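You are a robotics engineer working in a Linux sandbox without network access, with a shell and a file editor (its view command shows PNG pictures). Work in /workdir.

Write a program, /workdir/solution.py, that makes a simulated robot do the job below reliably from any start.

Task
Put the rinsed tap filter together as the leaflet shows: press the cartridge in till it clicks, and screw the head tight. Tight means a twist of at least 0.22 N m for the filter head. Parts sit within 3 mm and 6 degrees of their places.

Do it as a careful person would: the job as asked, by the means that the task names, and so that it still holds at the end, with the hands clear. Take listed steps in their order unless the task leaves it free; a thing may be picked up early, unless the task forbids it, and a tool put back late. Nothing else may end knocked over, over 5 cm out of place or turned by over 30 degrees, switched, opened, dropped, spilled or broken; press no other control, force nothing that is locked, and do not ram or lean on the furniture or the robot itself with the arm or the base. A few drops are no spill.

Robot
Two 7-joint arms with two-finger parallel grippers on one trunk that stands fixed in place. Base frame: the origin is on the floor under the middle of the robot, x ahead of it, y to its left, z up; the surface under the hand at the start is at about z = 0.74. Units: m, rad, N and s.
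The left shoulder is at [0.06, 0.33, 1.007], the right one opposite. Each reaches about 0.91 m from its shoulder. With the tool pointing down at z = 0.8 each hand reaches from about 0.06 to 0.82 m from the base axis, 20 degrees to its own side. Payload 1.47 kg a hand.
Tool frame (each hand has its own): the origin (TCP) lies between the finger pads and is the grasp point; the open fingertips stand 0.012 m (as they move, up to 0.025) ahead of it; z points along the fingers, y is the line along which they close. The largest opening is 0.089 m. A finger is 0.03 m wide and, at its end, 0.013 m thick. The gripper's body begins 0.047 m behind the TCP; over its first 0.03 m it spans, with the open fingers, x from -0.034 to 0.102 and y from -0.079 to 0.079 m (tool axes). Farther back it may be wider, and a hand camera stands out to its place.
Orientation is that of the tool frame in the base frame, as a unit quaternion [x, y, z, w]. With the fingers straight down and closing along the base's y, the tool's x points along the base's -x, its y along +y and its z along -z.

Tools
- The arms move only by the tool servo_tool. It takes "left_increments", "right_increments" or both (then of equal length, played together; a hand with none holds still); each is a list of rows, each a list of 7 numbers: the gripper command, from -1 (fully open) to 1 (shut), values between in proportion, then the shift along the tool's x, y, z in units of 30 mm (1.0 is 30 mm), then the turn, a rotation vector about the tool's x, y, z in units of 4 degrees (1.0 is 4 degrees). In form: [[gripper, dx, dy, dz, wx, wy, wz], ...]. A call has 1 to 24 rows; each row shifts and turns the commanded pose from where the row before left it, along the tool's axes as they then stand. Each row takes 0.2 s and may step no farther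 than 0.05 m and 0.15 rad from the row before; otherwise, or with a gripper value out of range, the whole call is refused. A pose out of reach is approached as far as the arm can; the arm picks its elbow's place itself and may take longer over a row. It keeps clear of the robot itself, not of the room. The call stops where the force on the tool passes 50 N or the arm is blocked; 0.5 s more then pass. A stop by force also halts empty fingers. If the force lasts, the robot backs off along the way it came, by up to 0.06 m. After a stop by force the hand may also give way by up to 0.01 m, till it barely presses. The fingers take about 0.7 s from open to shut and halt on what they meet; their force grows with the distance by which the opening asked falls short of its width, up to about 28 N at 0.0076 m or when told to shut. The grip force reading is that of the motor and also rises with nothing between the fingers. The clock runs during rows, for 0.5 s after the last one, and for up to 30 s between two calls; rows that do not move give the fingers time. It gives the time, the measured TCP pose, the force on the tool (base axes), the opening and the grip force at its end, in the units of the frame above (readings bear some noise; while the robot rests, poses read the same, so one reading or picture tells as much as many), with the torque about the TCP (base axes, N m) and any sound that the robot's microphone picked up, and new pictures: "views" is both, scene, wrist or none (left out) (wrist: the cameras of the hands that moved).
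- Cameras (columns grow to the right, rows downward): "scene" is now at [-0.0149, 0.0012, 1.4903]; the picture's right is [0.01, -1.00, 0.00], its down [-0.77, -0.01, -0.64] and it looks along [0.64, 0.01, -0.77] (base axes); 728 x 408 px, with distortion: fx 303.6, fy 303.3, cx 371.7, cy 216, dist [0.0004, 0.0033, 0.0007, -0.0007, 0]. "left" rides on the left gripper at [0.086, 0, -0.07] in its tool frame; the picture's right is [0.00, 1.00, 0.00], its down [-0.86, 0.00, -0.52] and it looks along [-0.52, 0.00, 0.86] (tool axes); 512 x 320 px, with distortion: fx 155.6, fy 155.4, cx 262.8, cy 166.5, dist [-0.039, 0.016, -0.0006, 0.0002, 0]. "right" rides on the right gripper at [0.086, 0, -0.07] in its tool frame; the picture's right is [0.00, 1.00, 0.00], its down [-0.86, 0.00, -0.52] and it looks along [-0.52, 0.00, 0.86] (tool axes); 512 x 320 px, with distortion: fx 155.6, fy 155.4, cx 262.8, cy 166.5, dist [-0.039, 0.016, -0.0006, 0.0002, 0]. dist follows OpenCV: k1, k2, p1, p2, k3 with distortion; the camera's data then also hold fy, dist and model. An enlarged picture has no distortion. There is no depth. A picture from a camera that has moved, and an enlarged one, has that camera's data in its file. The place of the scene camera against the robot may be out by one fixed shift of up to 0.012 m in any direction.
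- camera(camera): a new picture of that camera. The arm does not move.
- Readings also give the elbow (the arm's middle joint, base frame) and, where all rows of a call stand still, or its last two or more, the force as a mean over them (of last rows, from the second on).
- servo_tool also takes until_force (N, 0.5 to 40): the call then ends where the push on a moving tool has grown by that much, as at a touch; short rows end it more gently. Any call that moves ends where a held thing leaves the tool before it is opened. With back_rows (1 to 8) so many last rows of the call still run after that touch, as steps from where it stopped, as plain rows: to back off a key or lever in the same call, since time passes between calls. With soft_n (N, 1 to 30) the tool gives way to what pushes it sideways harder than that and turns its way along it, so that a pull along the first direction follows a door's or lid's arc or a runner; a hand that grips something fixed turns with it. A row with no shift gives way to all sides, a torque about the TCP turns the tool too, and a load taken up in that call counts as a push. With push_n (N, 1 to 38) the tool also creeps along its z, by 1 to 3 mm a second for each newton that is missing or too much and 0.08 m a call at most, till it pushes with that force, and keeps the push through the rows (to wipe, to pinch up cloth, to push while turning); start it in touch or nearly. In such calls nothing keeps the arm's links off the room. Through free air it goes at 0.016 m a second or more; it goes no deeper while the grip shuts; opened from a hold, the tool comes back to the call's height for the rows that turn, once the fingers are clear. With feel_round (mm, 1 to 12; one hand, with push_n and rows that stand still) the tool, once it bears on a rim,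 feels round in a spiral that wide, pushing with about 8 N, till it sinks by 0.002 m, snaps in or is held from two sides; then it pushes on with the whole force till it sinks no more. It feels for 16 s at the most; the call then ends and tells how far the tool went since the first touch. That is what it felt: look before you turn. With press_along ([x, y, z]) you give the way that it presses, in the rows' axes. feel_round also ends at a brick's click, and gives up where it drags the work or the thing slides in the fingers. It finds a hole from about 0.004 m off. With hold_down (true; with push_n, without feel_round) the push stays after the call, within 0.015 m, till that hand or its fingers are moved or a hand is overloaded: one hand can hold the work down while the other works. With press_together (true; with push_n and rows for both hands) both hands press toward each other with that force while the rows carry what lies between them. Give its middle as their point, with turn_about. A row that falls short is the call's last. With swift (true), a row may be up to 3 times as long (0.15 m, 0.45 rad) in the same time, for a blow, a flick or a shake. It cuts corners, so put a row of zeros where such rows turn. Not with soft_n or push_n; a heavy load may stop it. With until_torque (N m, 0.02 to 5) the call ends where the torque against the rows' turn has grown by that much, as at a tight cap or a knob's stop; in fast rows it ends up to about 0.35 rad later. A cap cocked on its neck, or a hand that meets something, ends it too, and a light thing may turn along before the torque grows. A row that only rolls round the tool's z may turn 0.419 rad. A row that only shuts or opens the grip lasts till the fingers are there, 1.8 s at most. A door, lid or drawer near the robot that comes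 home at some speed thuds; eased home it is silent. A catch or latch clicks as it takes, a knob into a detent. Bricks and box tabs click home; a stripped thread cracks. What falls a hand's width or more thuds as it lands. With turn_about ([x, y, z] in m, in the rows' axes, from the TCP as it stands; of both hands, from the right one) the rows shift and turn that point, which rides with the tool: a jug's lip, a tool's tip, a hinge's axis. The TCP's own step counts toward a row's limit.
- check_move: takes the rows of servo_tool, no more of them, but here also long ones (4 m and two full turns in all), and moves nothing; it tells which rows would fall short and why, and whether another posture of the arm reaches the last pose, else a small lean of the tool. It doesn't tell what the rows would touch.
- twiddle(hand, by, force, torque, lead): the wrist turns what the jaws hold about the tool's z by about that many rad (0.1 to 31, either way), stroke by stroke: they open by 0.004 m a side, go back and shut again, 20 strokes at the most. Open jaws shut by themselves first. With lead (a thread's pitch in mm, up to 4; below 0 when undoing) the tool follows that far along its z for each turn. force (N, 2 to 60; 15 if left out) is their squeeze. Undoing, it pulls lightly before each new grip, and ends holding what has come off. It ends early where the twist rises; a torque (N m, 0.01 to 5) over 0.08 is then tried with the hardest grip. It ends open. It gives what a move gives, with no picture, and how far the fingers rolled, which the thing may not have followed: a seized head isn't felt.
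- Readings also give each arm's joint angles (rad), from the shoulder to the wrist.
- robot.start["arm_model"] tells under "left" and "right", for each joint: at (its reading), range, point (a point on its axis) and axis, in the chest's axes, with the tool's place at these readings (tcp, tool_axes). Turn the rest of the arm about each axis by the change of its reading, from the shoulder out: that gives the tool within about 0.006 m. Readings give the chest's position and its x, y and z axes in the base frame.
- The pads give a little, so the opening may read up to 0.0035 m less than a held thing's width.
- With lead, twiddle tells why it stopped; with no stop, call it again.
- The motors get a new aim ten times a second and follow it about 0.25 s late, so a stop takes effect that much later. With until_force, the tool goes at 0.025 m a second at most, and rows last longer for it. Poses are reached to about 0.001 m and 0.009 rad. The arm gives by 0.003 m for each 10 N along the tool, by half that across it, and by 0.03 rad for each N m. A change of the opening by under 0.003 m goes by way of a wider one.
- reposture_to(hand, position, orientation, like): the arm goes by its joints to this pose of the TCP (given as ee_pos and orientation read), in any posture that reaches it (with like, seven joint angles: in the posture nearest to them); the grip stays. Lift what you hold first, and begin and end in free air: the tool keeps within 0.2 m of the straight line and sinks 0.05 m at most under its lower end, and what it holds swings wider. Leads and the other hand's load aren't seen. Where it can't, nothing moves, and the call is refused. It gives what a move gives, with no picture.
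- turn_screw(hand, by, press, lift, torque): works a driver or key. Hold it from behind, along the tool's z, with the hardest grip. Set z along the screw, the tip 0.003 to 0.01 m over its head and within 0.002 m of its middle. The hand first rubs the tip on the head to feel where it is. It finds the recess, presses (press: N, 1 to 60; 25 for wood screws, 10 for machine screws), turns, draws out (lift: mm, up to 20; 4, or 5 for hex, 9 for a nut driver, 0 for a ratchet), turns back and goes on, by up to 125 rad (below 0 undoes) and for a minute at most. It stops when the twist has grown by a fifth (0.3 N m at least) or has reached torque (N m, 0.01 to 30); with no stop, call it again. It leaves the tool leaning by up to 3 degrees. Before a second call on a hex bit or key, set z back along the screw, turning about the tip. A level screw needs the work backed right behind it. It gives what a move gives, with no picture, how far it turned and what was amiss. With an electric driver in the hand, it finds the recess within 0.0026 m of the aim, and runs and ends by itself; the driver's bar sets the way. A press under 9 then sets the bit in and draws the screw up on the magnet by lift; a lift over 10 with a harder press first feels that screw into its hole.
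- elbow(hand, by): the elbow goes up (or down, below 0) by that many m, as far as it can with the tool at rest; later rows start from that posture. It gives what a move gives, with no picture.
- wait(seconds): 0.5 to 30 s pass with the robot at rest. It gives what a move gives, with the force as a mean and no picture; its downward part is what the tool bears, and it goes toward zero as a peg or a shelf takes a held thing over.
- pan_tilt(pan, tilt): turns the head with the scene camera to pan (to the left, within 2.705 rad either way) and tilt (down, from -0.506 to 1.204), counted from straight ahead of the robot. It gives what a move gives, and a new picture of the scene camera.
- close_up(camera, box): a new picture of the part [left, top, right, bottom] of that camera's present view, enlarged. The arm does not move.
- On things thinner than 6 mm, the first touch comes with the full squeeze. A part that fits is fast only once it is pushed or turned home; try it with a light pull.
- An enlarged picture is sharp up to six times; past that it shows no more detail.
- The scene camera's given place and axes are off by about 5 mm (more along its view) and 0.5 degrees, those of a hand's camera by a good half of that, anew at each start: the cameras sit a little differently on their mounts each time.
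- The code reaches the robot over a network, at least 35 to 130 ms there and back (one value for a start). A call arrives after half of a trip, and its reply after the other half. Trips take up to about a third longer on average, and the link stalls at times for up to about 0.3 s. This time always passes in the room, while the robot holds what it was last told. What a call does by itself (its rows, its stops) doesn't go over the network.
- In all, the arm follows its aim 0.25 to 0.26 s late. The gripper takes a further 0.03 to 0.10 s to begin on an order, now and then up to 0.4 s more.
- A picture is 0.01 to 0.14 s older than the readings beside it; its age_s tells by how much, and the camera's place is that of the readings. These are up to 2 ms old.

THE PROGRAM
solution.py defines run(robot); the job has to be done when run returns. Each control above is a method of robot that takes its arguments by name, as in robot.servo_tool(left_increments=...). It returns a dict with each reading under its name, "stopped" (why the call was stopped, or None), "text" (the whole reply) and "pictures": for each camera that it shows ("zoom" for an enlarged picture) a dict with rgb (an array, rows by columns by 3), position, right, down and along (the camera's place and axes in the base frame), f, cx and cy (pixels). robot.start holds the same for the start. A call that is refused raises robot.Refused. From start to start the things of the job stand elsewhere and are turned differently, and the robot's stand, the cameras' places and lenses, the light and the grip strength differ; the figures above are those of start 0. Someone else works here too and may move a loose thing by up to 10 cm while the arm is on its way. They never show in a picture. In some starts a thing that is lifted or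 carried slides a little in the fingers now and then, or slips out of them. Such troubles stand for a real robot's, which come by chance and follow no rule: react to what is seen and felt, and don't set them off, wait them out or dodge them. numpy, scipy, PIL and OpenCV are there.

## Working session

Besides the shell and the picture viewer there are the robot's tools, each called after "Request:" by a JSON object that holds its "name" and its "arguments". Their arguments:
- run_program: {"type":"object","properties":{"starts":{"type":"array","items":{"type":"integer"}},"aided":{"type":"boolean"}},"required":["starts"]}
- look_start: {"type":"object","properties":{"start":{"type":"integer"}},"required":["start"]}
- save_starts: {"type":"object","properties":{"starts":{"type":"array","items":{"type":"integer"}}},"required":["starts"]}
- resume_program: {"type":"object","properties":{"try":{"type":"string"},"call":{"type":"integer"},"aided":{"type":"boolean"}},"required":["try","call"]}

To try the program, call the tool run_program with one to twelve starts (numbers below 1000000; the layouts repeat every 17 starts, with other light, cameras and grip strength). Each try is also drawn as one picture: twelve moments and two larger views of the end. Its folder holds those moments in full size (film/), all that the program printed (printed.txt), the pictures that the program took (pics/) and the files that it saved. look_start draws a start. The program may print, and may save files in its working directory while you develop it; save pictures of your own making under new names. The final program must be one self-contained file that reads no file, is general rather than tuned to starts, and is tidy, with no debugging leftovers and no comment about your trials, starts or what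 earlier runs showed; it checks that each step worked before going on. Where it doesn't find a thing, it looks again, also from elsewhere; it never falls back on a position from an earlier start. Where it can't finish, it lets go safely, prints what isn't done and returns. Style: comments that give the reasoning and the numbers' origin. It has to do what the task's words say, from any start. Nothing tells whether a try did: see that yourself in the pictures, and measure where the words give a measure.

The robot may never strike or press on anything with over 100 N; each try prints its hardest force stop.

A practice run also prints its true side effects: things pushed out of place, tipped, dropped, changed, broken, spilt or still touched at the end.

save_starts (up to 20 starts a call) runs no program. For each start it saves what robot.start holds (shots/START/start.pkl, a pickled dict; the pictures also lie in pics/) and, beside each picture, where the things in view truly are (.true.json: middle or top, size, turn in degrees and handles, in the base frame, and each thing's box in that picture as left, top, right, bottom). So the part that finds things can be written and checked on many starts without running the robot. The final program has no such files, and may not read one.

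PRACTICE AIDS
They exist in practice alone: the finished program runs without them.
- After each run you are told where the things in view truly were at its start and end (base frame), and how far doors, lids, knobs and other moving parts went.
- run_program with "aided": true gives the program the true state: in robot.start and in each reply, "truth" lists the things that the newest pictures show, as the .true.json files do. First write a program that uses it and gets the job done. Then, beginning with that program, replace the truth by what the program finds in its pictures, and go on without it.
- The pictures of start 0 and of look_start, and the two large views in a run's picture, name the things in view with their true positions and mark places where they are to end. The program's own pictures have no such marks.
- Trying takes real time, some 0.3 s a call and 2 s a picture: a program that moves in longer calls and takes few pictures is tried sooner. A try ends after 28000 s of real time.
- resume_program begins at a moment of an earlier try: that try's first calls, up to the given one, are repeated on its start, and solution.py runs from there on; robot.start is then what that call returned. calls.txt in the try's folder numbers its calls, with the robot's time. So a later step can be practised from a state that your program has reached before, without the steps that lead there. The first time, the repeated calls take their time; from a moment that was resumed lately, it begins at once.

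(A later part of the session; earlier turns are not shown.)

```bash
cd /workdir; cat src/g_job.py
```

```text
# ---------------------------------------------------------------- the job

PARTS = (CARTRIDGE, SLEEVE, RING, HEAD)     # in the leaflet's order
SURE = 0.5          # true fits score 0.6 to 0.95, false ones under 0.4
TOUCH = 4           # N; well over the force readings' noise of 1 N
LIGHT = 2           # N; more would tilt the ring in the fingers
# The stages of a part's way down, in mm over its seat. Each ends 4 or 5 mm short of the next edge
# that it could land on: the spigot (cartridge), the cartridge's shoulder (sleeve), the bowl's rim.
CHECKPOINTS = {CARTRIDGE: (18, -2), SLEEVE: (78, 62, -2), RING: (18, -2), HEAD: (15,)}
THREAD = 6 * MM     # the head rests this high over its seat before it is turned
ENGAGED = 8 * MM    # any lower, and the cartridge's catch or the head's thread may have taken
PITCH = 2           # mm, measured
TIGHT = 0.22        # N m, given


class Job:
    def __init__(self, robot):
        self.link = Link(robot)
        self.arms = [Arm(self.link, 'right'), Arm(self.link, 'left')]
        self.bench = self.planner = None
        self.scene_tint, self.scene_shift, self.whole_scene = np.ones(3), np.zeros(3), None
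        self.setbacks = 0               # how many there have been in a row
        self.catches = 0                # how often the present part has landed on an edge
        self.fast = {SLEEVE, RING}      # the parts that need no pressing or turning (any more)

    # ---- moving about

    def reposture(self, arm):
        pose = arm.parking
        self.link.call('reposture_to', hand=arm.side, position=pose[:3, 3].tolist(),
                       orientation=Rotation.from_matrix(pose[:3, :3]).as_quat().tolist(),
                       like=arm.chain.solve(pose[None])[0][0].tolist())

    def park(self, arm):
        pose = arm.parking
        if np.linalg.norm(arm.pose[:3, 3] - pose[:3, 3]) > 0.02:
            arm.move(*self.planner.route(arm, pose))
            if np.abs(arm.read('joint angles') - arm.chain.solve(pose[None])[0][0]).max() > 0.5:
                self.reposture(arm)     # the servo has let the elbow wander

    def travel(self, arm, pose):
        for other in self.arms:
            if other is not arm:
                self.park(other)
        arm.move(*self.planner.route(arm, pose))

    # ---- looking

    def scene(self, left=0.0):
        """An enlarged view of the table from the robot's head, 0.8 m wide and that far to the left."""
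        region = grid([0.3, 0.9], [left - 0.4, left + 0.4], [TABLE, TABLE + 0.1])
        view = View(self.link.close_up('scene', self.whole_scene, region), self.scene_tint)
        view.eye += self.scene_shift
        return view

    def find_bench(self):
        """Finds the plate, the bowl and the leaflet, turning the head if need be."""
        for pan in (0, 0.35, -0.35):
            self.whole_scene = View(self.link.call('pan_tilt', pan=pan, tilt=0.9)['pictures']['scene'])
            # The cameras have colour casts. The table fills most of the picture, and its red is
            # 0.8 of that of a grey as bright in green and blue; the grey plate is better still.
            table = self.whole_scene.colour_at(grid(np.linspace(0.4, 0.8, 20), np.linspace(-0.45, 0.45, 40), [TABLE]))
            self.scene_tint = table / table[1] / (0.8, 1, 1)
            bench = Bench(self.scene())
            if bench.sure > 0.25:
                grey = self.whole_scene.colour_at(bench.plate_points())
                self.scene_tint = grey / grey[1]
                self.bench, self.planner = bench, Planner(bench, self.arms)
                return
        raise GiveUp('the plate with the bowl, or the leaflet, is not to be seen')

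    def spot(self, view, shape):
        """Looks for a loose part in a view, first where it was last. Notes it and tells if it is there."""
        bench, blockers = self.bench, view.blockers
        view.blockers = blockers + bench.bodies([shape])
        last = bench.parts.get(shape)
        body, sure = confirm(view, last) if last else (None, 0)
        if sure < SURE + 0.1:
            body, sure = search(shape, view, bench)
        view.blockers = blockers
        if sure > SURE:
            bench.parts[shape] = body if bench.is_on_bowl(body) else bench.rested(body, view.eye)
        return sure > SURE

    def survey(self):
        """Looks for all loose parts from the robot's head; returns those that are seen."""
        for arm in self.arms:
            self.park(arm)
        view = self.scene()
        seen = [shape for shape in PARTS if shape not in self.bench.fitted and self.spot(view, shape)]
        if RING in seen and self.bench.rails is None:
            for _ in range(3):      # each moves the other a little
                self.bench.put_rails_under(self.bench.parts[RING])
                self.bench.parts[RING] = self.bench.rested(self.bench.parts[RING], view.eye)
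        return seen

    def locate(self, shape):
        """Finds a part from the head, also toward the table's ends, where it may have rolled. If that
        fails, or has led to nothing twice, the hands' cameras look: at that place, round the bowl,
        and where the parked arms hide the table."""
        seen = shape in self.survey() or any(self.spot(self.scene(left), shape) for left in (0.4, -0.4))
        if seen and self.setbacks < 2:
            return
        offsets = (0, 0), (0.12, -0.1), (-0.1, -0.2), (0, -0.45), (0.12, 0.1), (-0.1, 0.2), (0, 0.45)
        places = [(self.bench.parts[shape].middle, 0.11)] if seen else []
        for point, radius in places + [(self.bench.bowl.foot + (*offset, 0), 0.25) for offset in offsets]:
            arm = min(self.arms, key=lambda a: np.linalg.norm(a.chain.shoulder - point))
            with contextlib.suppress(Setback):
                arm.grip(WIDEST)
                self.travel(arm, self.planner.viewpoint(arm, point, 60 * (self.setbacks % 3 - 1), 0.25))
                if self.spot(arm.look(point, radius), shape):
                    return
        if not seen:
            raise GiveUp(f'the {shape.name} is nowhere to be seen')

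    def calibrate(self, arm):
        """Measures the bowl from five sides. That also shows how the camera sits on the hand, and
        is done by each arm for itself, since their readings differ by a millimetre or two."""
        bowl, views = self.bench.bowl, []
        for roll, distance, aside in ((-130, 0.2, 0), (-60, 0.21, 20), (0, 0.28, 0), (60, 0.21, -20), (130, 0.2, 0)):
            self.travel(arm, self.planner.viewpoint(arm, bowl.at(0.04), roll, distance, aside))
            view = arm.look(bowl.middle, 0.06 if views else 0.08)
            view.blockers += list(self.bench.parts.values())
            if not views:
                shifts = grid(*[np.arange(-30, 31, 2) * MM] * 2, [0])
                bowl = bowl.shifted(shifts[np.argmax(likeness(view, bowl, shifts))])
            views.append(view)
        grey = np.median([view.colour_at(self.bench.plate_points()) for view in views], axis=0)
        bowl, quality, error = fit(bowl, views, (8, 6, 4, 3, 1.5, 1), ((10 * MM, 10 * MM, 2 * MM), 0.001), mount=True)
        if quality < 0.5:
            raise Setback('the bowl is not where it seemed to be')
        arm.bowl, arm.mount_error, arm.tint = Body(BOWL, bowl.foot), error, grey / grey[1]

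    def examine(self, arm, body):
        """A close look at a part that should be near the given place. Returns it, or None."""
        shape = body.shape
        view = arm.look(body.middle, 0.07)
        view.blockers += self.bench.bodies([shape])
        near = np.arange(-12, 13, 3) * MM
        ends = [body, body.reversed()] if not shape.two_way and abs(body.axis[2]) < 0.7 else [body]
        seen, sure = best_of(view, [(end, grid(near, near, near[::2])) for end in ends])
        if sure < SURE + 0.1:
            seen, sure = max((seen, sure), search(shape, view, self.bench), key=lambda f: f[1])
        return seen if sure > SURE else None

    def check_hold(self, arm):
        """Measures how the part sits in the fingers, and tells whether it could. Between flat pads
        it can only slide along them and pivot about the line of closing."""
        pose = arm.pose
        expected = arm.held.moved(pose)
        view = arm.look(expected.middle, 0.055)
        body, sure = confirm(view, expected)
        if sure < SURE + 0.25:
            shifts = grid(np.arange(-15, 16, 3) * MM, [0], np.arange(-15, 25, 3) * MM) @ pose[:3, :3].T
            grip = pose[:3, 3] + pose[:3, 2] * (fingertip(arm.opening) - 5 * MM)
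            guesses = [(expected.moved(about(grip, rot(pose[:3, 1] * math.radians(a)))), shifts) for a in range(-90, 91, 10)]
            other, other_sure = best_of(view, guesses)
            if other_sure > max(sure, SURE + 0.1):
                body, sure = other, other_sure
        if sure > SURE:
            arm.held = in_hand(body, pose)
        return sure > SURE

    def inspect(self, arm, shape):
        """Measures a part that is on the filter, from two sides since one picture is vague in
        depth. Returns how high its top stands over its place, and whether it is square on."""
        bench, home = self.bench, Body(shape, arm.bowl.at(SEAT[shape]))
        last, views = bench.parts.pop(shape), []
        top = Body(shape, last.middle - UP * shape.length / 2).at(shape.length)
        for roll in (50, -50):
            self.travel(arm, self.planner.viewpoint(arm, top, roll, 0.18))
            views.append(arm.look(top - 0.01 * UP, 0.05))
            views[-1].blockers += bench.bodies()
        near = np.arange(-4, 5, 2) * MM
        guesses = [(body, grid(near, near, near)) for body in (last, *bench.on_bowl(shape))]
        fits = [fit(body, views, (4, 2.5, 1.5, 1), trust=(4 * MM, 0.1))[:2]
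                for body, _ in (best_of(view, guesses, 2) for view in views) if body]
        body, quality = max(fits, key=lambda f: f[1], default=(None, 0))
        if quality < SURE:
            raise Setback(f'the {shape.name} is not on the filter')
        body = bench.parts[shape] = body.reversed() if shape.two_way and body.axis[2] < 0 else body
        # The long parts are held upright by the bowl, which hides too much of them to judge by.
        aside = np.linalg.norm((body.at(shape.length) - home.foot)[:2])
        square = aside < 6 * MM and angle(body.axis, UP) < 15 if shape.length > BOWL.length else (
            aside < 3 * MM and angle(body.axis, UP) < 5)
        return (body.at(shape.length) - home.at(shape.length))[2], square

    # ---- handling

    def approach(self, arm, grasp):
        """Brings the open fingers from just above a part down round it, by feel."""
        arm.move(backed(grasp, HOVER - 0.01), pace=0.3)
        if arm.feel(backed(grasp, 3 * MM), TOUCH):
            raise Setback('the fingers met something on their way down')
        arm.settle(backed(grasp, 3 * MM), 0.7 * MM)
        arm.feel(grasp, TOUCH)

    def take(self, shape):
        """Grips a part, after a last look from just above it: it may have been moved meanwhile.
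        Returns the arm."""
        bench = self.bench
        for _ in range(3):
            body = bench.parts[shape]
            arm, grasp = self.planner.grasp(body)
            width = width_of(in_hand(body, grasp))
            arm.grip(width + SPARE)
            self.travel(arm, backed(grasp, HOVER))
            seen = body if bench.is_on_bowl(body) else self.examine(arm, body)
            if seen is None:
                raise Setback(f'the {shape.name} is not where it was')
            seen = bench.parts[shape] = seen.reversed() if shape.two_way and seen.axis @ body.axis < 0 else seen
            grasp = body.onto(seen) @ grasp
            without = [shape, BOWL] if bench.is_on_bowl(seen) else [shape]
            if (np.linalg.norm(seen.middle - body.middle) < 0.02 and angle(seen.axis, body.axis) < 15
                    and np.isfinite(self.planner.rate(arm, grasp[None], width, without)[0])):
                break
        else:
            raise Setback(f'the {shape.name} is not to be pinned down')
        self.planner.failed.append(grasp)      # till it proves good
        self.approach(arm, grasp)
        if shape is RING:
            # The nearly shut fingers go on till they are 2.5 mm past it or touch what it lies on.
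            # Then they shut by stages, to half their force: a hard pinch makes it ride up and tilt.
            arm.grip(width + 5 * MM)
            arm.feel(backed(grasp, -2.5 * MM - TIPS_AT[RING]), LIGHT)
            for squeeze in (-1.7, 1.6, 5):
                arm.grip(width - squeeze * MM)
        else:
            arm.grip(0)
        if abs(arm.opening - width + 1 * MM) > 3 * MM:
            raise Setback(f'the fingers missed the {shape.name}')
        arm.held, self.planner.failed = in_hand(seen, arm.pose), []
        return arm

    def lift(self, arm):
        """Lifts the part just taken. One that is askew on the filter is first set level, by raising
        its low side; otherwise it would wedge and carry the bowl along."""
        pose, body, height = arm.pose, arm.held.moved(arm.pose), 0.04
        if self.bench.is_on_bowl(body):
            high_side = body.foot + body.shape.radius * body.frame[:3, 0]
            pose, height = about(high_side, swing(body.axis, UP)) @ pose, self.bench.clear_of_filter(body.shape)
            arm.move(pose, pace=0.15)
        arm.move(shifted(pose, height * UP), pace=0.5)

    def let_go(self, arm):
        """Opens the fingers round the part, notes where it is left, and backs off."""
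        self.bench.parts[arm.held.shape] = arm.held.moved(arm.pose)
        arm.release(arm.opening + SPARE)
        arm.move(backed(arm.pose, HOVER), pace=0.5)

    def set_down(self, arm, pose):
        """Sets the held part on the bench, by feel; 'pose' has it there."""
        if arm.feel(shifted(pose, -3 * MM * UP), LIGHT) and arm.pose[2, 3] > pose[2, 3] + 8 * MM:
            arm.move(shifted(pose, 0.04 * UP), pace=0.5)
            raise Setback(f'the {arm.held.shape.name} met something on its way down')
        self.let_go(arm)

    def put_aside(self, arm):
        """Gets rid of the held part without a drop, even if it is not known how it hangs."""
        pose = self.planner.leaving(arm)
        self.travel(arm, shifted(pose, 0.04 * UP))
        arm.feel(shifted(pose, -0.02 * UP), LIGHT)
        self.let_go(arm)

    def lower(self, arm, pose, height):
        """Lowers the held part, by feel, to a height over its seat; 'pose' has it home. The parts have
        about 1 mm of play and the arm is no steadier than that, so one may land on an edge. It is
        then raised and tried again, each time a little further round a spiral. Tells whether it got there."""
        for _ in range(4):
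            aim = shifted(pose, 0.3 * MM * math.sqrt(self.catches) * rot(2.4 * self.catches * UP)[:, 0])
            arm.settle(shifted(aim, (arm.pose[2, 3] - aim[2, 3]) * UP), 0.35 * MM, arm.held.foot)
            if not arm.feel(shifted(aim, height * UP), LIGHT) or arm.pose[2, 3] - pose[2, 3] < ENGAGED:
                return True
            self.catches += 1
            arm.move(shifted(arm.pose, 4 * MM * UP))
        return False

    def insert(self, arm, pose):
        """Puts the held part onto the filter; 'pose' has it home."""
        shape = arm.held.shape
        if not all(self.lower(arm, pose, height * MM) for height in CHECKPOINTS[shape]):
            arm.move(shifted(pose, self.bench.clear_of_filter(shape) * UP), pace=0.3)
            raise Setback(f'the {shape.name} caught on its way in')
        if shape is CARTRIDGE:
            self.click_in(arm)
        if shape is HEAD:
            # The thread may hold it from the first millimetre, so it is not raised once it has
            # touched. If it is on the rim, it feels its way round till it sinks.
            arm.settle(shifted(pose, CHECKPOINTS[HEAD][-1] * MM * UP), 0.35 * MM, arm.held.foot)
            arm.feel(pose, LIGHT)
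            arm.press(8, feel_round=3, press_along=(-UP @ arm.pose[:3, :3]).tolist())
        self.let_go(arm)

    def click_in(self, arm):
        """Presses the held cartridge till it clicks. That takes about 12 N, so with no click at
        25 N it was in already, or is not over its spigot: the look afterwards tells which."""
        for force in (15, 20, 25):
            if 'snap' in arm.press(force):
                break
        self.fast.add(CARTRIDGE)

    def deliver(self, arm):
        """Fits the held part or, if the grasp is not right for that, sets it down for a better one.
        It may slide on the way, so it is measured anew just over the place."""
        for _ in range(4):
            purpose, pose = self.planner.delivery(arm)
            if pose is None:
                break
            before = arm.held
            self.travel(arm, shifted(pose, (self.bench.clear_of_filter(before.shape) if purpose == 'fit' else 0.04) * UP))
            if not self.check_hold(arm):
                break
            if np.linalg.norm(arm.held.middle - before.middle) < 5 * MM and angle(arm.held.axis, before.axis) < 6:
                return (self.insert if purpose == 'fit' else self.set_down)(arm, pose @ arm.held.onto(before))
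        self.put_aside(arm)

    def screw(self, arm, rise):
        """Turns the head down from that height over its seat, and tries whether it is tight."""
        wide = 2 * HEAD.radius + SPARE
        head = Body(HEAD, arm.bowl.at(SEAT[HEAD] + rise))
        score, grasp = self.planner.best(arm, grasps(head, 0, TIPS_AT[HEAD], 0), 2 * HEAD.radius, [HEAD, BOWL])
        if not np.isfinite(score):
            raise Setback('there is no room to turn the head')
        arm.grip(wide)
        self.travel(arm, backed(grasp, HOVER))
        self.approach(arm, grasp)
        for _ in range(2):      # a call lasts for nearly three turns, and the thread has a little more
            if self.link.call('twiddle', hand=arm.side, by=20, force=15, torque=1.6 * TIGHT, lead=PITCH)['stopped']:
                break
        # The proof, from a fresh grasp: within a slow turn of 17 degrees the twist has to rise.
        arm.grip(wide)
        grasp = shifted(grasp, -rise * UP)
        arm.move(grasp)
        arm.settle(grasp, 0.7 * MM)
        arm.grip(0)
        if 'torque grew' in str(arm.servo(np.tile([0, 0, 0, 0, 0, 0.02], (15, 1)), until_torque=1.4 * TIGHT)['stopped']):
            self.fast.add(HEAD)
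        arm.grip(wide)
        arm.move(backed(arm.pose, HOVER), pace=0.5)

    def recover(self):
        """After a setback: an empty hand that is low down opens and backs off."""
        for arm in self.arms:
            if arm.held is None and arm.pose[2, 3] < self.bench.table + 0.15:
                arm.grip(max(arm.asked, arm.opening + SPARE))
                arm.follow([backed(arm.pose, 0.05)], 0.5)

    def advance(self, shape):
        """Does the next thing that a part needs, wherever it is. Tells whether it is home."""
        bench = self.bench
        arm = next((a for a in self.arms if a.held), None)
        if arm is None:
            if shape not in bench.parts or not bench.is_on_bowl(bench.parts[shape]):
                self.locate(shape)
            if bench.is_on_bowl(bench.parts[shape]):
                arm = min(filter(self.planner.reaches_bowl, self.arms),
                          key=lambda a: np.linalg.norm(a.pose[:3, 3] - bench.bowl.foot))
                rise, square = self.inspect(arm, shape)
                if square and rise < 2.5 * MM and shape in self.fast:
                    return True
                # A part that may have caught hold is never lifted: the loose bowl would come along.
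                if shape is HEAD and (rise < ENGAGED or square and rise < 2 * THREAD):
                    self.screw(arm, rise)
                    return False
                if shape is CARTRIDGE and rise < ENGAGED:
                    arm = self.take(shape)
                    self.click_in(arm)
                    self.let_go(arm)
                    return False
            arm = self.take(shape)
            self.lift(arm)
        self.deliver(arm)
        return False

    def persist(self, step, *arguments, attempts=3):
        """Repeats a step, through any setbacks, till it tells that it is done."""
        for _ in range(attempts):
            try:
                done, self.setbacks = step(*arguments), 0
                if done:
                    return True
            except Setback as why:
                self.setbacks += 1
                print(f'Trying again: {why}.')
                with contextlib.suppress(Setback):
                    self.recover()
        return False

    def prepare(self):
        """Clears the view, finds the things, and measures the bowl with each hand."""
        for arm in self.arms:
            self.reposture(arm)
        self.scene_shift = np.zeros(3)
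        self.find_bench()
        self.survey()
        for arm in self.arms:
            self.calibrate(arm)
            if arm is self.arms[0]:
                self.scene_shift = self.bench.anchor(arm.bowl)
                self.bench.rails = None
        return True

    def assemble(self):
        for shape in PARTS[len(self.bench.fitted):]:
            self.catches = 0
            # Two rounds do for a part that stands, four for one that lies; the rest is for mishaps.
            if not self.persist(self.advance, shape, attempts=16):
                raise GiveUp(f'the {shape.name} would not go on')
            self.bench.fitted.append(shape)
            del self.bench.parts[shape]

    def withdraw(self, arm):
        """Leaves a hand empty and clear of the work."""
        if arm.held is not None:
            self.put_aside(arm)
        self.park(arm)
        return True

    def run(self):
        try:
            if not self.persist(self.prepare):
                raise GiveUp('the bowl could not be measured')
            self.assemble()
            print('The filter is together, with the cartridge pressed home and the head tight.')
        except GiveUp as why:
            left = [shape.name for shape in PARTS if not self.bench or shape not in self.bench.fitted]
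            print(f'Giving up: {why}. Not fitted: {", ".join(left)}.')
        if self.bench:
            for arm in self.arms:
                self.persist(self.withdraw, arm)


def run(robot):
    Job(robot).run()
```

```bash
cd /workdir; cat off.py; cat debug.py | head -120; cat src/e_arm.py
```

```text
exec(open('/workdir/dev.py').read())
import io,zlib
np.set_printoptions(precision=1,suppress=True,linewidth=160)
_SH={x.name:x for x in (BOWL,CARTRIDGE,SLEEVE,RING,HEAD,SOCKET)}
def state(run,call=10**6):
    S=pickle.load(open(f'/workdir/runs/{run}/states.pkl','rb')); key=max(k for k in S if k<=call)
    class U(pickle.Unpickler):
        def persistent_load(s,k): return None if k in('robot','big') else globals()[k[1:]] if k[0]=='#' else _SH[k]
    return U(io.BytesIO(zlib.decompress(S[key]))).load()


# ======== debug instrumentation (not part of the final program)
import pickle, traceback, builtins
def print(*a,**k):
    t=' '.join(map(str,a))
    with open('log.txt','a') as f: f.write(t+'\n')
    if t.startswith('Trying'): _why.setdefault(t[14:-1],[]).append(_calls[0])
    if t.startswith(('Giving','The filter')): builtins.print(t[:90] if t[0]=='G' else 'OK','; '.join(f"{k.replace('the ','')[:28]} {v[0]}"+(f' x{len(v)}' if len(v)>1 else '') for k,v in _why.items()))
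_why={}
np.set_printoptions(precision=1, suppress=True, linewidth=200)
_N={'cartridge':'filter cartridge','sleeve':'mesh sleeve','head':'filter head','ring':'sealing ring','bowl':'filter bowl'}
_L=[None]; _calls=[0]; _views=[]
def _t(): return f"[{_calls[0]} {_L[0].readings['time']:.0f}s]"
def _b(b):
    return 'None' if b is None else f"{b.shape.name} mid{b.middle*1000} tilt{angle(b.axis,UP):.1f}"
def _err(b):
    if b is None: return ''
    for t in _L[0].readings.get('truth') or []:
        if t['name']==_N[b.shape.name]: return f" ERR{(b.middle-t['centre'])*1000} truetilt {t['tilt']}"
    return ''
def _wrap(cls,name,after):
    f=getattr(cls,name)
    def g(self,*a,**k):
        r=f(self,*a,**k); after(self,r,*a,**k); return r
    setattr(cls,name,g)
_call=Link.call
def _c(self,control,**k):
    _L[0]=self; _calls[0]+=1
    r=_call(self,control,**k)
    for l in r['text'].split('\n'):
        if l.startswith('heard') or 'out of reach' in l or (l.startswith('stopped') and 'as much as was asked' not in l) or (control=='twiddle' and l.startswith('fingers')): print(_t(),'   !!',control,l[:200])
    return r
Link.call=_c
_sure=[]
_conf=confirm
def confirm(view,guess,*a,**k):
    r=_conf(view,guess,*a,**k); _sure.append(round(float(r[1]),2)); return r
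def _s():
    s=list(_sure); _sure.clear(); return s
_wrap(Job,'spot',lambda s,r,v,sh: print(_t(),'spot',sh.name,r,_s(),_b(s.bench.parts.get(sh)),_err(s.bench.parts.get(sh))))
_wrap(Job,'examine',lambda s,r,arm,b: print(_t(),'examine',arm.side,_s(),_b(r),_err(r),'| from bowl',None if r is None else (r.foot-arm.bowl.at(SEAT[r.shape]))*1000))
_ch=Job.check_hold
def _check(self,arm):
    b=arm.held; r=_ch(self,arm); h=arm.held
    print(_t(),'hold',_s(),'foot',h.foot*1000,'axis',np.degrees(h.axis[:2]),'moved',(h.middle-b.middle)*1000,f'{angle(h.axis,b.axis):.1f}',_err(h.moved(arm.pose)),'open',arm.opening,arm.read('grip_force'))
    return r
Job.check_hold=_check
_wrap(Job,'inspect',lambda s,r,arm,sh: print(_t(),'INSPECT',arm.side,_s(),f'rise {r[0]*1000:.1f} square {r[1]}',_b(s.bench.parts[sh]),_err(s.bench.parts[sh]),'top off',(s.bench.parts[sh].at(sh.length)-arm.bowl.foot)[:2]*1000))
_wrap(Job,'take',lambda s,r,sh: print(_t(),'took',sh.name,r.read('opening')*1000,r.read('grip_force')))
_wrap(Job,'calibrate',lambda s,r,arm: print(_t(),'calib',arm.side,_b(arm.bowl),_err(arm.bowl),arm.mount_error*1000,(arm.tint*100)))
_wrap(Job,'find_bench',lambda s,r: print(_t(),'bench',round(s.bench.sure,2),_b(s.bench.bowl),'leaflet',s.bench.leaflet[:2,3]*1000,np.degrees(rotvec(s.bench.leaflet[:3,:3])[2]).round(1)))
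def _d(arm,p): return f"{arm.side} {p[:3,3]*1000} lean {angle(p[:3,2],-UP):.0f} q{arm.chain.solve(p[None])[0][0]}"
_wrap(Planner,'grasp',lambda s,r,b: print(_t(),'GRASP',b.shape.name,_d(*r)))
_wrap(Planner,'delivery',lambda s,r,arm: print(_t(),'DELIVER',r[0],_d(arm,r[1]) if r[0] else ''))
def _pe(arm,p):
    return f"miss{(arm.pose[:3,3]-p[:3,3])*1000} rot{np.degrees(rotvec(arm.pose[:3,:3]@p[:3,:3].T))} F{arm.read('force')}"
_wrap(Arm,'feel',lambda s,r,p,f: print(_t(),'  feel',r,f"z{s.pose[2,3]*1000:.1f}",_pe(s,p)))
_wrap(Arm,'settle',lambda s,r,p,*a: print(_t(),'  settle',_pe(s,p)))
_wrap(Arm,'press',lambda s,r,f,**k: print(_t(),'  press',f,r,f'z{s.pose[2,3]*1000:.1f}',s.read('force')))
def _tr(s,r,arm,p):
    q=arm.chain.solve(p[None])[0][0]; d=arm.read('joint angles')-q
    if np.abs(d).max()>0.9: print(_t(),'  travel drift',arm.side,d,'elbow',arm.read('elbow')*1000)
_wrap(Job,'travel',_tr)
_wrap(Arm,'look',lambda s,r,*a,**k: _views.append((_calls[0],r)))

import io, base64, zlib
_SH={x.name:x for x in (BOWL,CARTRIDGE,SLEEVE,RING,HEAD,SOCKET)}
_states={}
class _P(pickle.Pickler):
    def persistent_id(s,o):
        if isinstance(o,Shape): return o.name
        if o is _L[0].robot: return 'robot'
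        if isinstance(o,type) and globals().get(o.__name__) is o and o.__module__.startswith('<'): return '#'+o.__name__
        if isinstance(o,np.ndarray) and o.size>20000: return 'big'
def _snap(job):
    f=io.BytesIO(); _P(f).dump(job); _states[_calls[0]]=zlib.compress(f.getvalue())
def _restore(robot,data,call):
    class U(pickle.Unpickler):
        def persistent_load(s,k): return robot if k=='robot' else None if k=='big' else globals()[k[1:]] if k[0]=='#' else _SH[k]
    job=U(io.BytesIO(zlib.decompress(base64.b64decode(data)))).load()
    _L[0]=job.link; _calls[0]=call
    job.link.readings.update(robot.start)
    return job
def _before(name):
    f=getattr(Job,name)
    def g(self,*a,**k):
        _snap(self); return f(self,*a,**k)
    setattr(Job,name,g)
for _n in ('advance','insert','screw','deliver','take','set_down','lift'): _before(_n)
_run=run
def run(robot):
    try:
        if 'RESUME' in globals(): probe(_restore(robot,*RESUME))
        else: _run(robot)
    except Exception: traceback.print_exc(limit=-4,file=__import__('sys').stdout)
    print(_t(),'END')
    pickle.dump(_states,open('states.pkl','wb'))
# ---------------------------------------------------------------- the arms

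WIDEST = 0.089                                      # opening of the gripper
HANGING = frame_of(-UP, np.array([1.0, 0, 0]))      # tool down, camera ahead: the wrist in mid-range


def fingertip(opening):
    """How far the fingertips stand ahead of the TCP. They swing on 55 mm links; the other two
    numbers make this meet the given 12 mm when open and 25 mm at most."""
    return math.sqrt(0.055 ** 2 - (opening / 2 - 0.008) ** 2) - 0.0295


@functools.lru_cache
def hand_shape(opening):
    """The hand as boxes in the tool's frame (from its given sizes and from pictures of it), and
    points on the fingers and on the rest."""
    tip, y = fingertip(opening) / MM, opening / 2 / MM
    corners = [((-15, s * y, tip - 8), (15, s * (y + 9), tip)) for s in (-1, 1)]                # fingertips
    corners += [((-15, s * y, tip - 42), (15, s * (y + 13), tip - 8)) for s in (-1, 1)]         # fingers
    corners += [((-18, s * y, -95), (18, s * (y + 37), tip - 42)) for s in (-1, 1)]             # their links
    corners += [((-36, -50, -140), (36, 50, -45)), ((-40, -40, -200), (40, 40, -140)),          # body, wrist
                ((36, -22, -125), (118, 22, -55)), ((-58, -25, -120), (-36, 25, -75))]          # camera, plug
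    boxes = [Box(np.array(low) * MM, np.array(high) * MM) for low, high in corners]
    fine = np.array([15.1, 13.1, 4.1]) * MM     # close enough along a finger that no edge slips between
    return boxes, np.vstack([b.skin(fine) for b in boxes[:4]]), np.vstack([b.skin(22 * MM) for b in boxes[4:]])


class Chain:
    """An arm's kinematics, for postures with the elbow straight up (third joint at zero). The
    robot solves its own; these tell beforehand what is in easy reach, and by which way."""

    def __init__(self, start, side, tool):
        model = start['arm_model'][side]
        chest = pose_of(np.array(start['chest axes']).T, start['chest position'])
        self.zero, self.tool = np.array(model['at']), tool
        self.points = carried(chest, np.array(model['point']))
        self.axes = unit(np.array(model['axis']) @ chest[:3, :3].T)
        self.shoulder = self.points[0]
        self.sense = np.sign(self.axes[0, 2])       # the left arm is a mirror image
        # Keep 0.45 rad from the joints' ends, where the servo starts to swing the elbow round, and
        # clear of the two singular postures: straight elbow (0.4) and straight wrist (0).
        self.low, self.high = (np.array(model['range']) + (0.45, -0.45)).T
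        self.low[3], self.low[5] = 0.7, 0.25

    def forward(self, joints):
        """Tool poses, and the joints' points and axes, for rows of joint angles."""
        motion, points, axes = pose_of(origin=np.zeros((len(joints), 3))), [], []
        for point, axis, change in zip(self.points, self.axes, (joints - self.zero).T):
            points.append(motion[:, :3, :3] @ point + motion[:, :3, 3])
            axes.append(motion[:, :3, :3] @ axis)
            motion = motion @ about(point, rot(change[:, None] * axis))
        return motion @ self.tool, np.stack(points, axis=1), np.stack(axes, axis=1)

    def solve(self, poses):
        """Joint angles for a stack of poses (damped least squares), and which poses they reach."""
        lever = 0.25    # weighs the tool's direction against its place: the wrist is that far back
        place, way = poses[:, :3, 3], poses[:, :3, 2]
        joints = np.tile([0, 0.3, 0, 1.5, 0, 1.2, 0], (len(poses), 1))
        joints[:, 0] = self.sense * np.arctan2(*(place - lever * way - self.shoulder).T[1::-1])
        free = [0, 1, 3, 4, 5]
        for _ in range(14):
            tool, points, axes = self.forward(joints)
            miss = np.hstack([place - tool[:, :3, 3], lever * (way - tool[:, :3, 2])])
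            slope = np.concatenate([np.cross(axes, tool[:, None, :3, 3] - points),
                                    lever * np.cross(axes, tool[:, None, :3, 2])], axis=2)[:, free]
            step = np.linalg.solve(slope @ np.swapaxes(slope, 1, 2) + 2e-4 * np.eye(5), slope @ miss[..., None])
            joints[:, free] += np.clip(step[..., 0], -0.4, 0.4)
            joints = np.clip(joints, self.low, self.high)
        # The last joint only rolls the tool.
        x = np.einsum('nij,ni->nj', self.forward(joints)[0][:, :3, :3], poses[:, :3, 0])
        joints[:, 6] = self.sense * np.arctan2(x[:, 1], x[:, 0])
        return joints, (np.linalg.norm(miss, axis=1) < 1 * MM) & (np.abs(joints[:, 6]) < self.high[6])


class Link:
    """The robot, with its newest readings."""

    def __init__(self, robot):
        self.robot, self.readings = robot, dict(robot.start)

    def call(self, control, **arguments):
        try:
            reply = getattr(self.robot, control)(**arguments)
        except self.robot.Refused as why:
            raise Setback(f'{control} was refused: {why}')
        self.readings.update(reply)
        return reply

    def close_up(self, camera, whole, points):
        """An enlarged picture that takes in the points; 'whole' is the camera's present view."""
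        pixels = whole.pixel(points)
        low, high = pixels.min(axis=0), pixels.max(axis=0)
        half = whole.size / 2 * np.clip(np.max((high - low) / whole.size), 1 / 6, 1)
        middle = np.clip((low + high) / 2, half, whole.size - half)
        box = [int(v) for v in (*(middle - half), *(middle + half))]
        return self.call('close_up', camera=camera, box=box)['pictures']['zoom']


class Arm:
    """One arm with its gripper and camera. Every move starts from the measured pose."""

    def __init__(self, link, side):
        self.link, self.side = link, side
        self.chain = Chain(link.readings, side, self.pose)
        self.lens = View(link.readings['pictures'][side])
        self.mount = np.linalg.inv(self.pose) @ pose_of(self.lens.axes, self.lens.eye)
        self.mount_error, self.tint = np.zeros(6), np.ones(3)
        self.bowl = None        # where this arm's own readings put the bowl
        self.held = None        # the part in the fingers, in the tool's frame
        self.asked = self.opening
        # Beside the work, out of the way of the other hand and of the head's camera.
        self.parking = pose_of(HANGING, (0.38, math.copysign(0.43, self.chain.shoulder[1]), 1.02))

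    def read(self, name):
        return np.array(self.link.readings[f'{self.side}_{name}'])

    @property
    def pose(self):
        return pose_of(Rotation.from_quat(self.read('orientation')).as_matrix(), self.read('ee_pos'))

    @property
    def opening(self):
        return float(np.clip(round(float(self.read('opening')), 3), 0, WIDEST))

    def servo(self, steps, **options):
        """Plays steps (shift in m and turn in rad, in the tool's axes)."""
        rows = [[1 - 2 * self.asked / WIDEST, *(np.array(s[:3]) / 0.03), *(np.degrees(s[3:]) / 4)] for s in steps]
        reply = self.link.call('servo_tool', **{f'{self.side}_increments': np.array(rows).tolist()}, **options)
        if self.held is not None and self.opening < self.asked + 2 * MM:    # only empty fingers close that far
            name, self.held = self.held.shape.name, None
            raise Setback(f'the {name} slipped out of the fingers')
        return reply

    def follow(self, poses, pace=1.0, **options):
        """Moves through the poses, at pace 1 by 0.17 m and 0.65 rad a second, till it is stopped or
        falls short. Returns the last reply."""
        while True:
            stops = [self.pose]
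            for pose in poses:
                last = stops[-1]
                shift, turn = pose[:3, 3] - last[:3, 3], rotvec(last[:3, :3].T @ pose[:3, :3])
                count = max(1, math.ceil(max(np.linalg.norm(shift) / 0.035, np.linalg.norm(turn) / 0.13) / pace))
                stops += [shifted(last @ pose_of(rot(turn * i / count)), shift * i / count) for i in range(1, count + 1)]
            stops, poses = stops[:25], stops[25:]       # a call takes 24 rows
            steps = np.linalg.inv(stops[:-1]) @ stops[1:]
            reply = self.servo(np.hstack([steps[:, :3, 3], rotvec(steps[:, :3, :3])]), **options)
            if not poses or reply['stopped'] or not self.is_near(stops[-1]):
                return reply

    def is_near(self, pose):
        miss = np.linalg.inv(pose) @ self.pose
        return np.linalg.norm(miss[:3, 3]) < 15 * MM and np.linalg.norm(rotvec(miss[:3, :3])) < 0.07

    def move(self, *poses, pace=1.0):
        """A move through free air, which has to arrive."""
        reply = self.follow(poses, pace)
        if reply['stopped'] or not self.is_near(poses[-1]):
            raise Setback(f'the {self.side} hand did not arrive ({reply["stopped"] or "out of reach"})')

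    def feel(self, pose, force):
        """A slow move that ends where the push grows by that force. Tells whether it did."""
        return bool(self.follow([pose], 0.15, until_force=force)['stopped'])

    def settle(self, pose, within, point=(0, 0, 0)):
        """Trims the servo's sideways error of about 1 mm, which the readings show, at a point of the tool's frame."""
        for _ in range(5):
            step = np.linalg.inv(self.pose) @ pose
            turn = rotvec(step[:3, :3])
            if np.linalg.norm((carried(step, np.array([point]))[0] - point)[:2]) < within and np.linalg.norm(turn[:2]) < 0.01:
                break
            self.servo([0.7 * np.hstack([step[:3, 3], turn])])

    def press(self, force, **options):
        """Pushes along the tool with that force for a moment, and returns what was heard. Then
        eases off, since under load the arm also bends sideways, by 2 mm or so."""
        replies = self.servo(np.zeros((8, 6)), push_n=force, **options), self.servo(np.zeros((6, 6)), push_n=1)
        return ' '.join(str(reply.get('heard') or '') for reply in replies)

    def grip(self, opening):
        self.asked = float(np.clip(opening, 0, WIDEST))
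        return self.servo(np.zeros((1, 6)))

    def release(self, opening):
        self.held = None
        self.grip(opening)

    def look(self, point=None, radius=0.06):
        """A picture from the hand's camera, enlarged on a point if one is given."""
        self.link.call('wait', seconds=0.5)     # pictures lag, and the arm takes a moment to come to rest
        if point is None:
            picture = self.link.call('camera', camera=self.side)['pictures'][self.side]
        else:
            camera = self.pose @ self.mount
            self.lens.eye, self.lens.axes = camera[:3, 3], camera[:3, :3]
            across = frame_of(unit(point - self.lens.eye), camera[:3, 0])[:, :2].T
            picture = self.link.close_up(self.side, self.lens, point + radius * np.vstack([across, -across]))
        view = View(picture, self.tint).correct(self.mount_error)
        view.blockers = [Box(b.low - 0.5 * MM, b.high + 0.5 * MM, self.pose) for b in hand_shape(self.opening)[0][:6]]
        return view
```

```bash
cd /workdir; cat src/a_geometry.py src/b_shapes.py
```

```text
import contextlib
import functools
import math

import cv2
import numpy as np
from scipy.spatial.transform import Rotation

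MM = 0.001
UP = np.array([0.0, 0.0, 1.0])


class Setback(Exception):
    """A step went wrong in a way that a new look and a new attempt may mend."""


class GiveUp(Exception):
    """The job cannot be finished."""


# ---------------------------------------------------------------- geometry
# Poses are 4 x 4 matrices; most helpers also take stacks of their arguments.

def unit(v):
    v = np.asarray(v, float)
    return v / np.linalg.norm(v, axis=-1, keepdims=True)


def rot(vector):
    return Rotation.from_rotvec(vector).as_matrix()


def rotvec(matrix):
    return Rotation.from_matrix(matrix).as_rotvec()


def angle(a, b):
    """Angle between two unit vectors, in degrees."""
    return math.degrees(math.acos(float(np.clip(np.dot(a, b), -1, 1))))


def swing(a, b):
    """The shortest rotation that takes the unit vector a to b."""
    across = np.cross(a, b)
    size = np.linalg.norm(across)
    return rot(across / size * math.atan2(size, np.dot(a, b))) if size > 1e-9 else np.eye(3)


def frame_of(axis, toward=None):
    """Axes (as columns) whose z is the given axis and whose x leans to 'toward'."""
    if toward is None or np.linalg.norm(np.cross(axis, toward)) < 1e-6:
        toward = np.eye(3)[np.argmin(np.abs(axis))]
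    y = unit(np.cross(axis, toward))
    return np.column_stack([np.cross(y, axis), y, axis])


def pose_of(axes=np.eye(3), origin=(0, 0, 0)):
    pose = np.zeros(np.broadcast_shapes(np.shape(axes)[:-2], np.shape(origin)[:-1]) + (4, 4))
    pose[..., :3, :3], pose[..., :3, 3], pose[..., 3, 3] = axes, origin, 1
    return pose


def about(point, turn):
    """The motion that turns about a point."""
    return pose_of(turn, point - turn @ point)


def shifted(pose, shift):
    return pose_of(pose[..., :3, :3], pose[..., :3, 3] + shift)


def carried(pose, points):
    return points @ np.swapaxes(pose[..., :3, :3], -1, -2) + pose[..., None, :3, 3]


def grid(*ranges):
    """All combinations of the given values, one to a row."""
    return np.stack(np.meshgrid(*ranges, indexing='ij'), axis=-1).reshape(-1, len(ranges)).astype(float)


def ramp(x, low, high):
    return np.clip((x - low) / (high - low), 0, 1)


def outside(over):
    """Signed distance to a solid, from how far a point is beyond each pair of its faces."""
    return np.linalg.norm(np.maximum(over, 0), axis=-1) + np.minimum(over.max(axis=-1), 0)


class Box:
    """A box between two corners, given in the frame of a pose."""

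    def __init__(self, low, high, pose=pose_of()):
        self.low, self.high, self.pose = np.minimum(low, high), np.maximum(low, high), pose

    def local(self, points):
        return (points - self.pose[:3, 3]) @ self.pose[:3, :3]

    def gap(self, points):
        local = self.local(points)
        return outside(np.maximum(self.low - local, local - self.high))

    def distance(self, eye, rays):
        """How far each ray runs before it meets the box."""
        ends = (np.array([self.low, self.high]) - self.local(eye))[:, None] / (rays @ self.pose[:3, :3] + 1e-12)
        enter, leave = ends.min(axis=0).max(axis=1), ends.max(axis=0).min(axis=1)
        return np.where((enter < leave) & (enter > 0), enter, np.inf)

    def skin(self, spacing):
        """Points on its faces; the spacing may differ from axis to axis."""
        counts = np.ceil((self.high - self.low) / spacing).astype(int) + 1
        points = grid(*map(np.linspace, self.low, self.high, counts))
        return carried(self.pose, points[np.any((points == self.low) | (points == self.high), axis=1)])




# ---------------------------------------------------------------- the parts

class Shape:
    """A body of revolution. The outline runs round its half section, counter-clockwise:
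    (radius, height over the foot, colour of the stretch that begins there), in mm."""

    def __init__(self, name, colour, outline, two_way=False):
        self.name, self.colour, self.two_way = name, colour, two_way
        self.corners = np.array([c[:2] for c in outline]) * MM
        self.next = np.roll(self.corners, -1, axis=0)
        self.colours = np.array([c[2] for c in outline] + ['air'])
        self.radius, self.length = self.corners.max(axis=0)
        run = unit(self.next - self.corners)
        self.normals = np.column_stack([run[:, 1], -run[:, 0]])

    def hit(self, eye, rays):
        """Distance and colour at which each unit ray first meets the shape (its own axes)."""
        # A stretch is the cone  n_r * r + n_z * z = k; squared, that is quadratic along a ray.
        n_r, n_z = self.normals.T
        k = (self.normals * self.corners).sum(axis=1) - n_z * eye[2]
        dz = rays[:, 2:] * n_z
        a = n_r ** 2 * (rays[:, :2] ** 2).sum(axis=1, keepdims=True) - dz ** 2
        b = n_r ** 2 * (rays[:, :2] @ eye[:2])[:, None] + k * dz
        c = n_r ** 2 * (eye[:2] @ eye[:2]) - k ** 2
        flat = np.abs(n_r) < 1e-9
        run = self.next - self.corners
        best = np.full(a.shape, np.inf)
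        with np.errstate(all='ignore'):
            root = np.where(flat, 0, np.sqrt(b * b - a * c))
            for t in ((-b - root) / a, (-b + root) / a):
                r = np.hypot(eye[0] + t * rays[:, :1], eye[1] + t * rays[:, 1:2]) - self.corners[:, 0]
                z = eye[2] + t * rays[:, 2:] - self.corners[:, 1]
                share = (r * run[:, 0] + z * run[:, 1]) / (run ** 2).sum(axis=1)
                met = (t > 0) & (share >= 0) & (share <= 1) & (np.abs(r * n_r + z * n_z) < 1e-6)
                best = np.where(met & (t < best), t, best)
        distance = best.min(axis=1)
        return distance, self.colours[np.where(np.isfinite(distance), best.argmin(axis=1), -1)]

    def contours(self, eye, spacing):
        """Points and tangents of the corner circles and side outlines that an eye in the x-z
        plane can see."""
        points, tangents = [], []
        outward = unit(self.normals + np.roll(self.normals, 1, axis=0))
        lift = 0.03 * MM    # off the surface, so that a point does not hide itself
        for (r, z), end, normal, out in zip(self.corners, self.next, self.normals, outward):
            if r > 0:
                turn = np.linspace(0, 2 * np.pi, int(2 * np.pi * r / spacing) + 4, endpoint=False)
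                cos, sin = np.cos(turn), np.sin(turn)
                r1, z1 = (r, z) + lift * out
                points.append(np.column_stack([r1 * cos, r1 * sin, z1 + 0 * cos]))
                tangents.append(np.column_stack([-sin, cos, 0 * cos]))
            if normal[0] > 0.1:
                cos = (r + normal[1] / normal[0] * (z - eye[2])) / max(eye[0], 1e-9)
                if abs(cos) < 1:
                    run = end - (r, z)
                    count = int(np.hypot(*run) / spacing) + 1
                    line = (r, z) + lift * normal + (np.arange(count)[:, None] + 0.5) / count * run
                    for sin in (math.sqrt(1 - cos ** 2), -math.sqrt(1 - cos ** 2)):
                        spread = np.array([[cos, sin, 0], [0, 0, 1]])
                        points.append(line @ spread)
                        tangents.append(np.tile(unit(run @ spread), (count, 1)))
        points, tangents = np.vstack(points), np.vstack(tangents)
        reach = np.linalg.norm(points - eye, axis=1)
        seen = self.hit(eye, (points - eye) / reach[:, None])[0] > reach
        return points[seen], tangents[seen]


# Outlines as measured in close-ups. 'mixed' surfaces (the sleeve's ribs and gauze, the bowl's
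# hexagon, dark bores) have no colour to rely on.
BOWL = Shape('bowl', 'white', [
    (0, 0, 'mixed'), (31, 0, 'mixed'), (31, 12, 'mixed'), (27, 12.1, 'mixed'), (27, 18, 'bright'),
    (27, 50, 'bright'), (23.3, 50, 'bright'), (23.3, 64, 'bright'), (20.4, 64, 'shade'), (20.4, 6, 'shade'),
    (0, 6, 'shade')])
CARTRIDGE = Shape('cartridge', 'orange', [
    (0, 10, 'mixed'), (6.5, 10, 'blue'), (6.5, 0, 'blue'), (14.8, 0, 'blue'), (14.7, 10, 'orange'),
    (14.7, 66, 'blue'), (15, 70, 'blue'), (10, 75, 'blue'), (6.6, 75, 'blue'), (6.6, 83, 'blue'), (0, 83, 'mixed')])
SLEEVE = Shape('sleeve', 'green', [
    (16.2, 0, 'green'), (19.1, 0, 'green'), (19.1, 8, 'green'), (18.4, 8, 'mixed'), (18.4, 32, 'green'),
    (19.1, 32, 'green'), (19.1, 40, 'green'), (18.4, 40, 'mixed'), (18.4, 64, 'green'), (19.1, 64, 'green'),
    (19.1, 72, 'green'), (16.2, 72, 'green'), (16.2, 64, 'mixed'), (16.2, 8, 'green')], two_way=True)
RING = Shape('ring', 'red', [
    (24.3, 0, 'red'), (28.3, 0, 'red'), (28.3, 4, 'red'), (24.3, 4, 'red')], two_way=True)
HEAD = Shape('head', 'blue', [
    (24, 0, 'blue'), (28, 0, 'blue'), (28.1, 33, 'blue'), (27.8, 37, 'blue'), (26.2, 40, 'blue'), (21, 42.3, 'blue'),
    (13.9, 42.3, 'black'), (13.9, 55, 'black'), (9, 55, 'black'), (9, 42, 'mixed'), (0, 42, 'mixed'), (0, 38, 'blue'),
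    (24, 38, 'blue')])


class Body:
    """A shape at a place: the middle of its foot, and its axis from foot to top."""

    def __init__(self, shape, foot, axis=UP):
        self.shape, self.foot, self.axis = shape, np.array(foot, float), unit(axis)

    def at(self, height):
        return self.foot + height * self.axis

    @property
    def middle(self):
        return self.at(self.shape.length / 2)

    @property
    def frame(self):
        return pose_of(frame_of(self.axis, UP), self.foot)

    def moved(self, motion):
        return Body(self.shape, motion[:3, :3] @ self.foot + motion[:3, 3], motion[:3, :3] @ self.axis)

    def shifted(self, shift):
        return Body(self.shape, self.foot + shift, self.axis)

    def reversed(self):
        return Body(self.shape, self.at(self.shape.length), -self.axis)

    def onto(self, other):
        """The least motion that brings this body to the other's place."""
        return shifted(about(self.middle, swing(self.axis, other.axis)), other.middle - self.middle)

    def skin(self):
        """Points on its corner circles and halfway between them."""
        r, z = np.vstack([self.shape.corners, (self.shape.corners + self.shape.next) / 2]).T
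        turn = np.linspace(0, 2 * np.pi, 12, endpoint=False)[:, None]
        points = np.stack([r * np.cos(turn), r * np.sin(turn), z + 0 * turn], axis=-1)
        return carried(self.frame, points.reshape(-1, 3))

    def gap(self, points):
        """Signed distance to the cylinder round it."""
        offset = points - self.middle
        along = offset @ self.axis
        out = np.sqrt(np.maximum((offset ** 2).sum(axis=-1) - along ** 2, 0))
        return outside(np.stack([out - self.shape.radius, np.abs(along) - self.shape.length / 2], axis=-1))

    def hit(self, eye, rays):
        axes = frame_of(self.axis)
        return self.shape.hit((eye - self.foot) @ axes, rays @ axes)

    def distance(self, eye, rays):
        return self.hit(eye, rays)[0]
```

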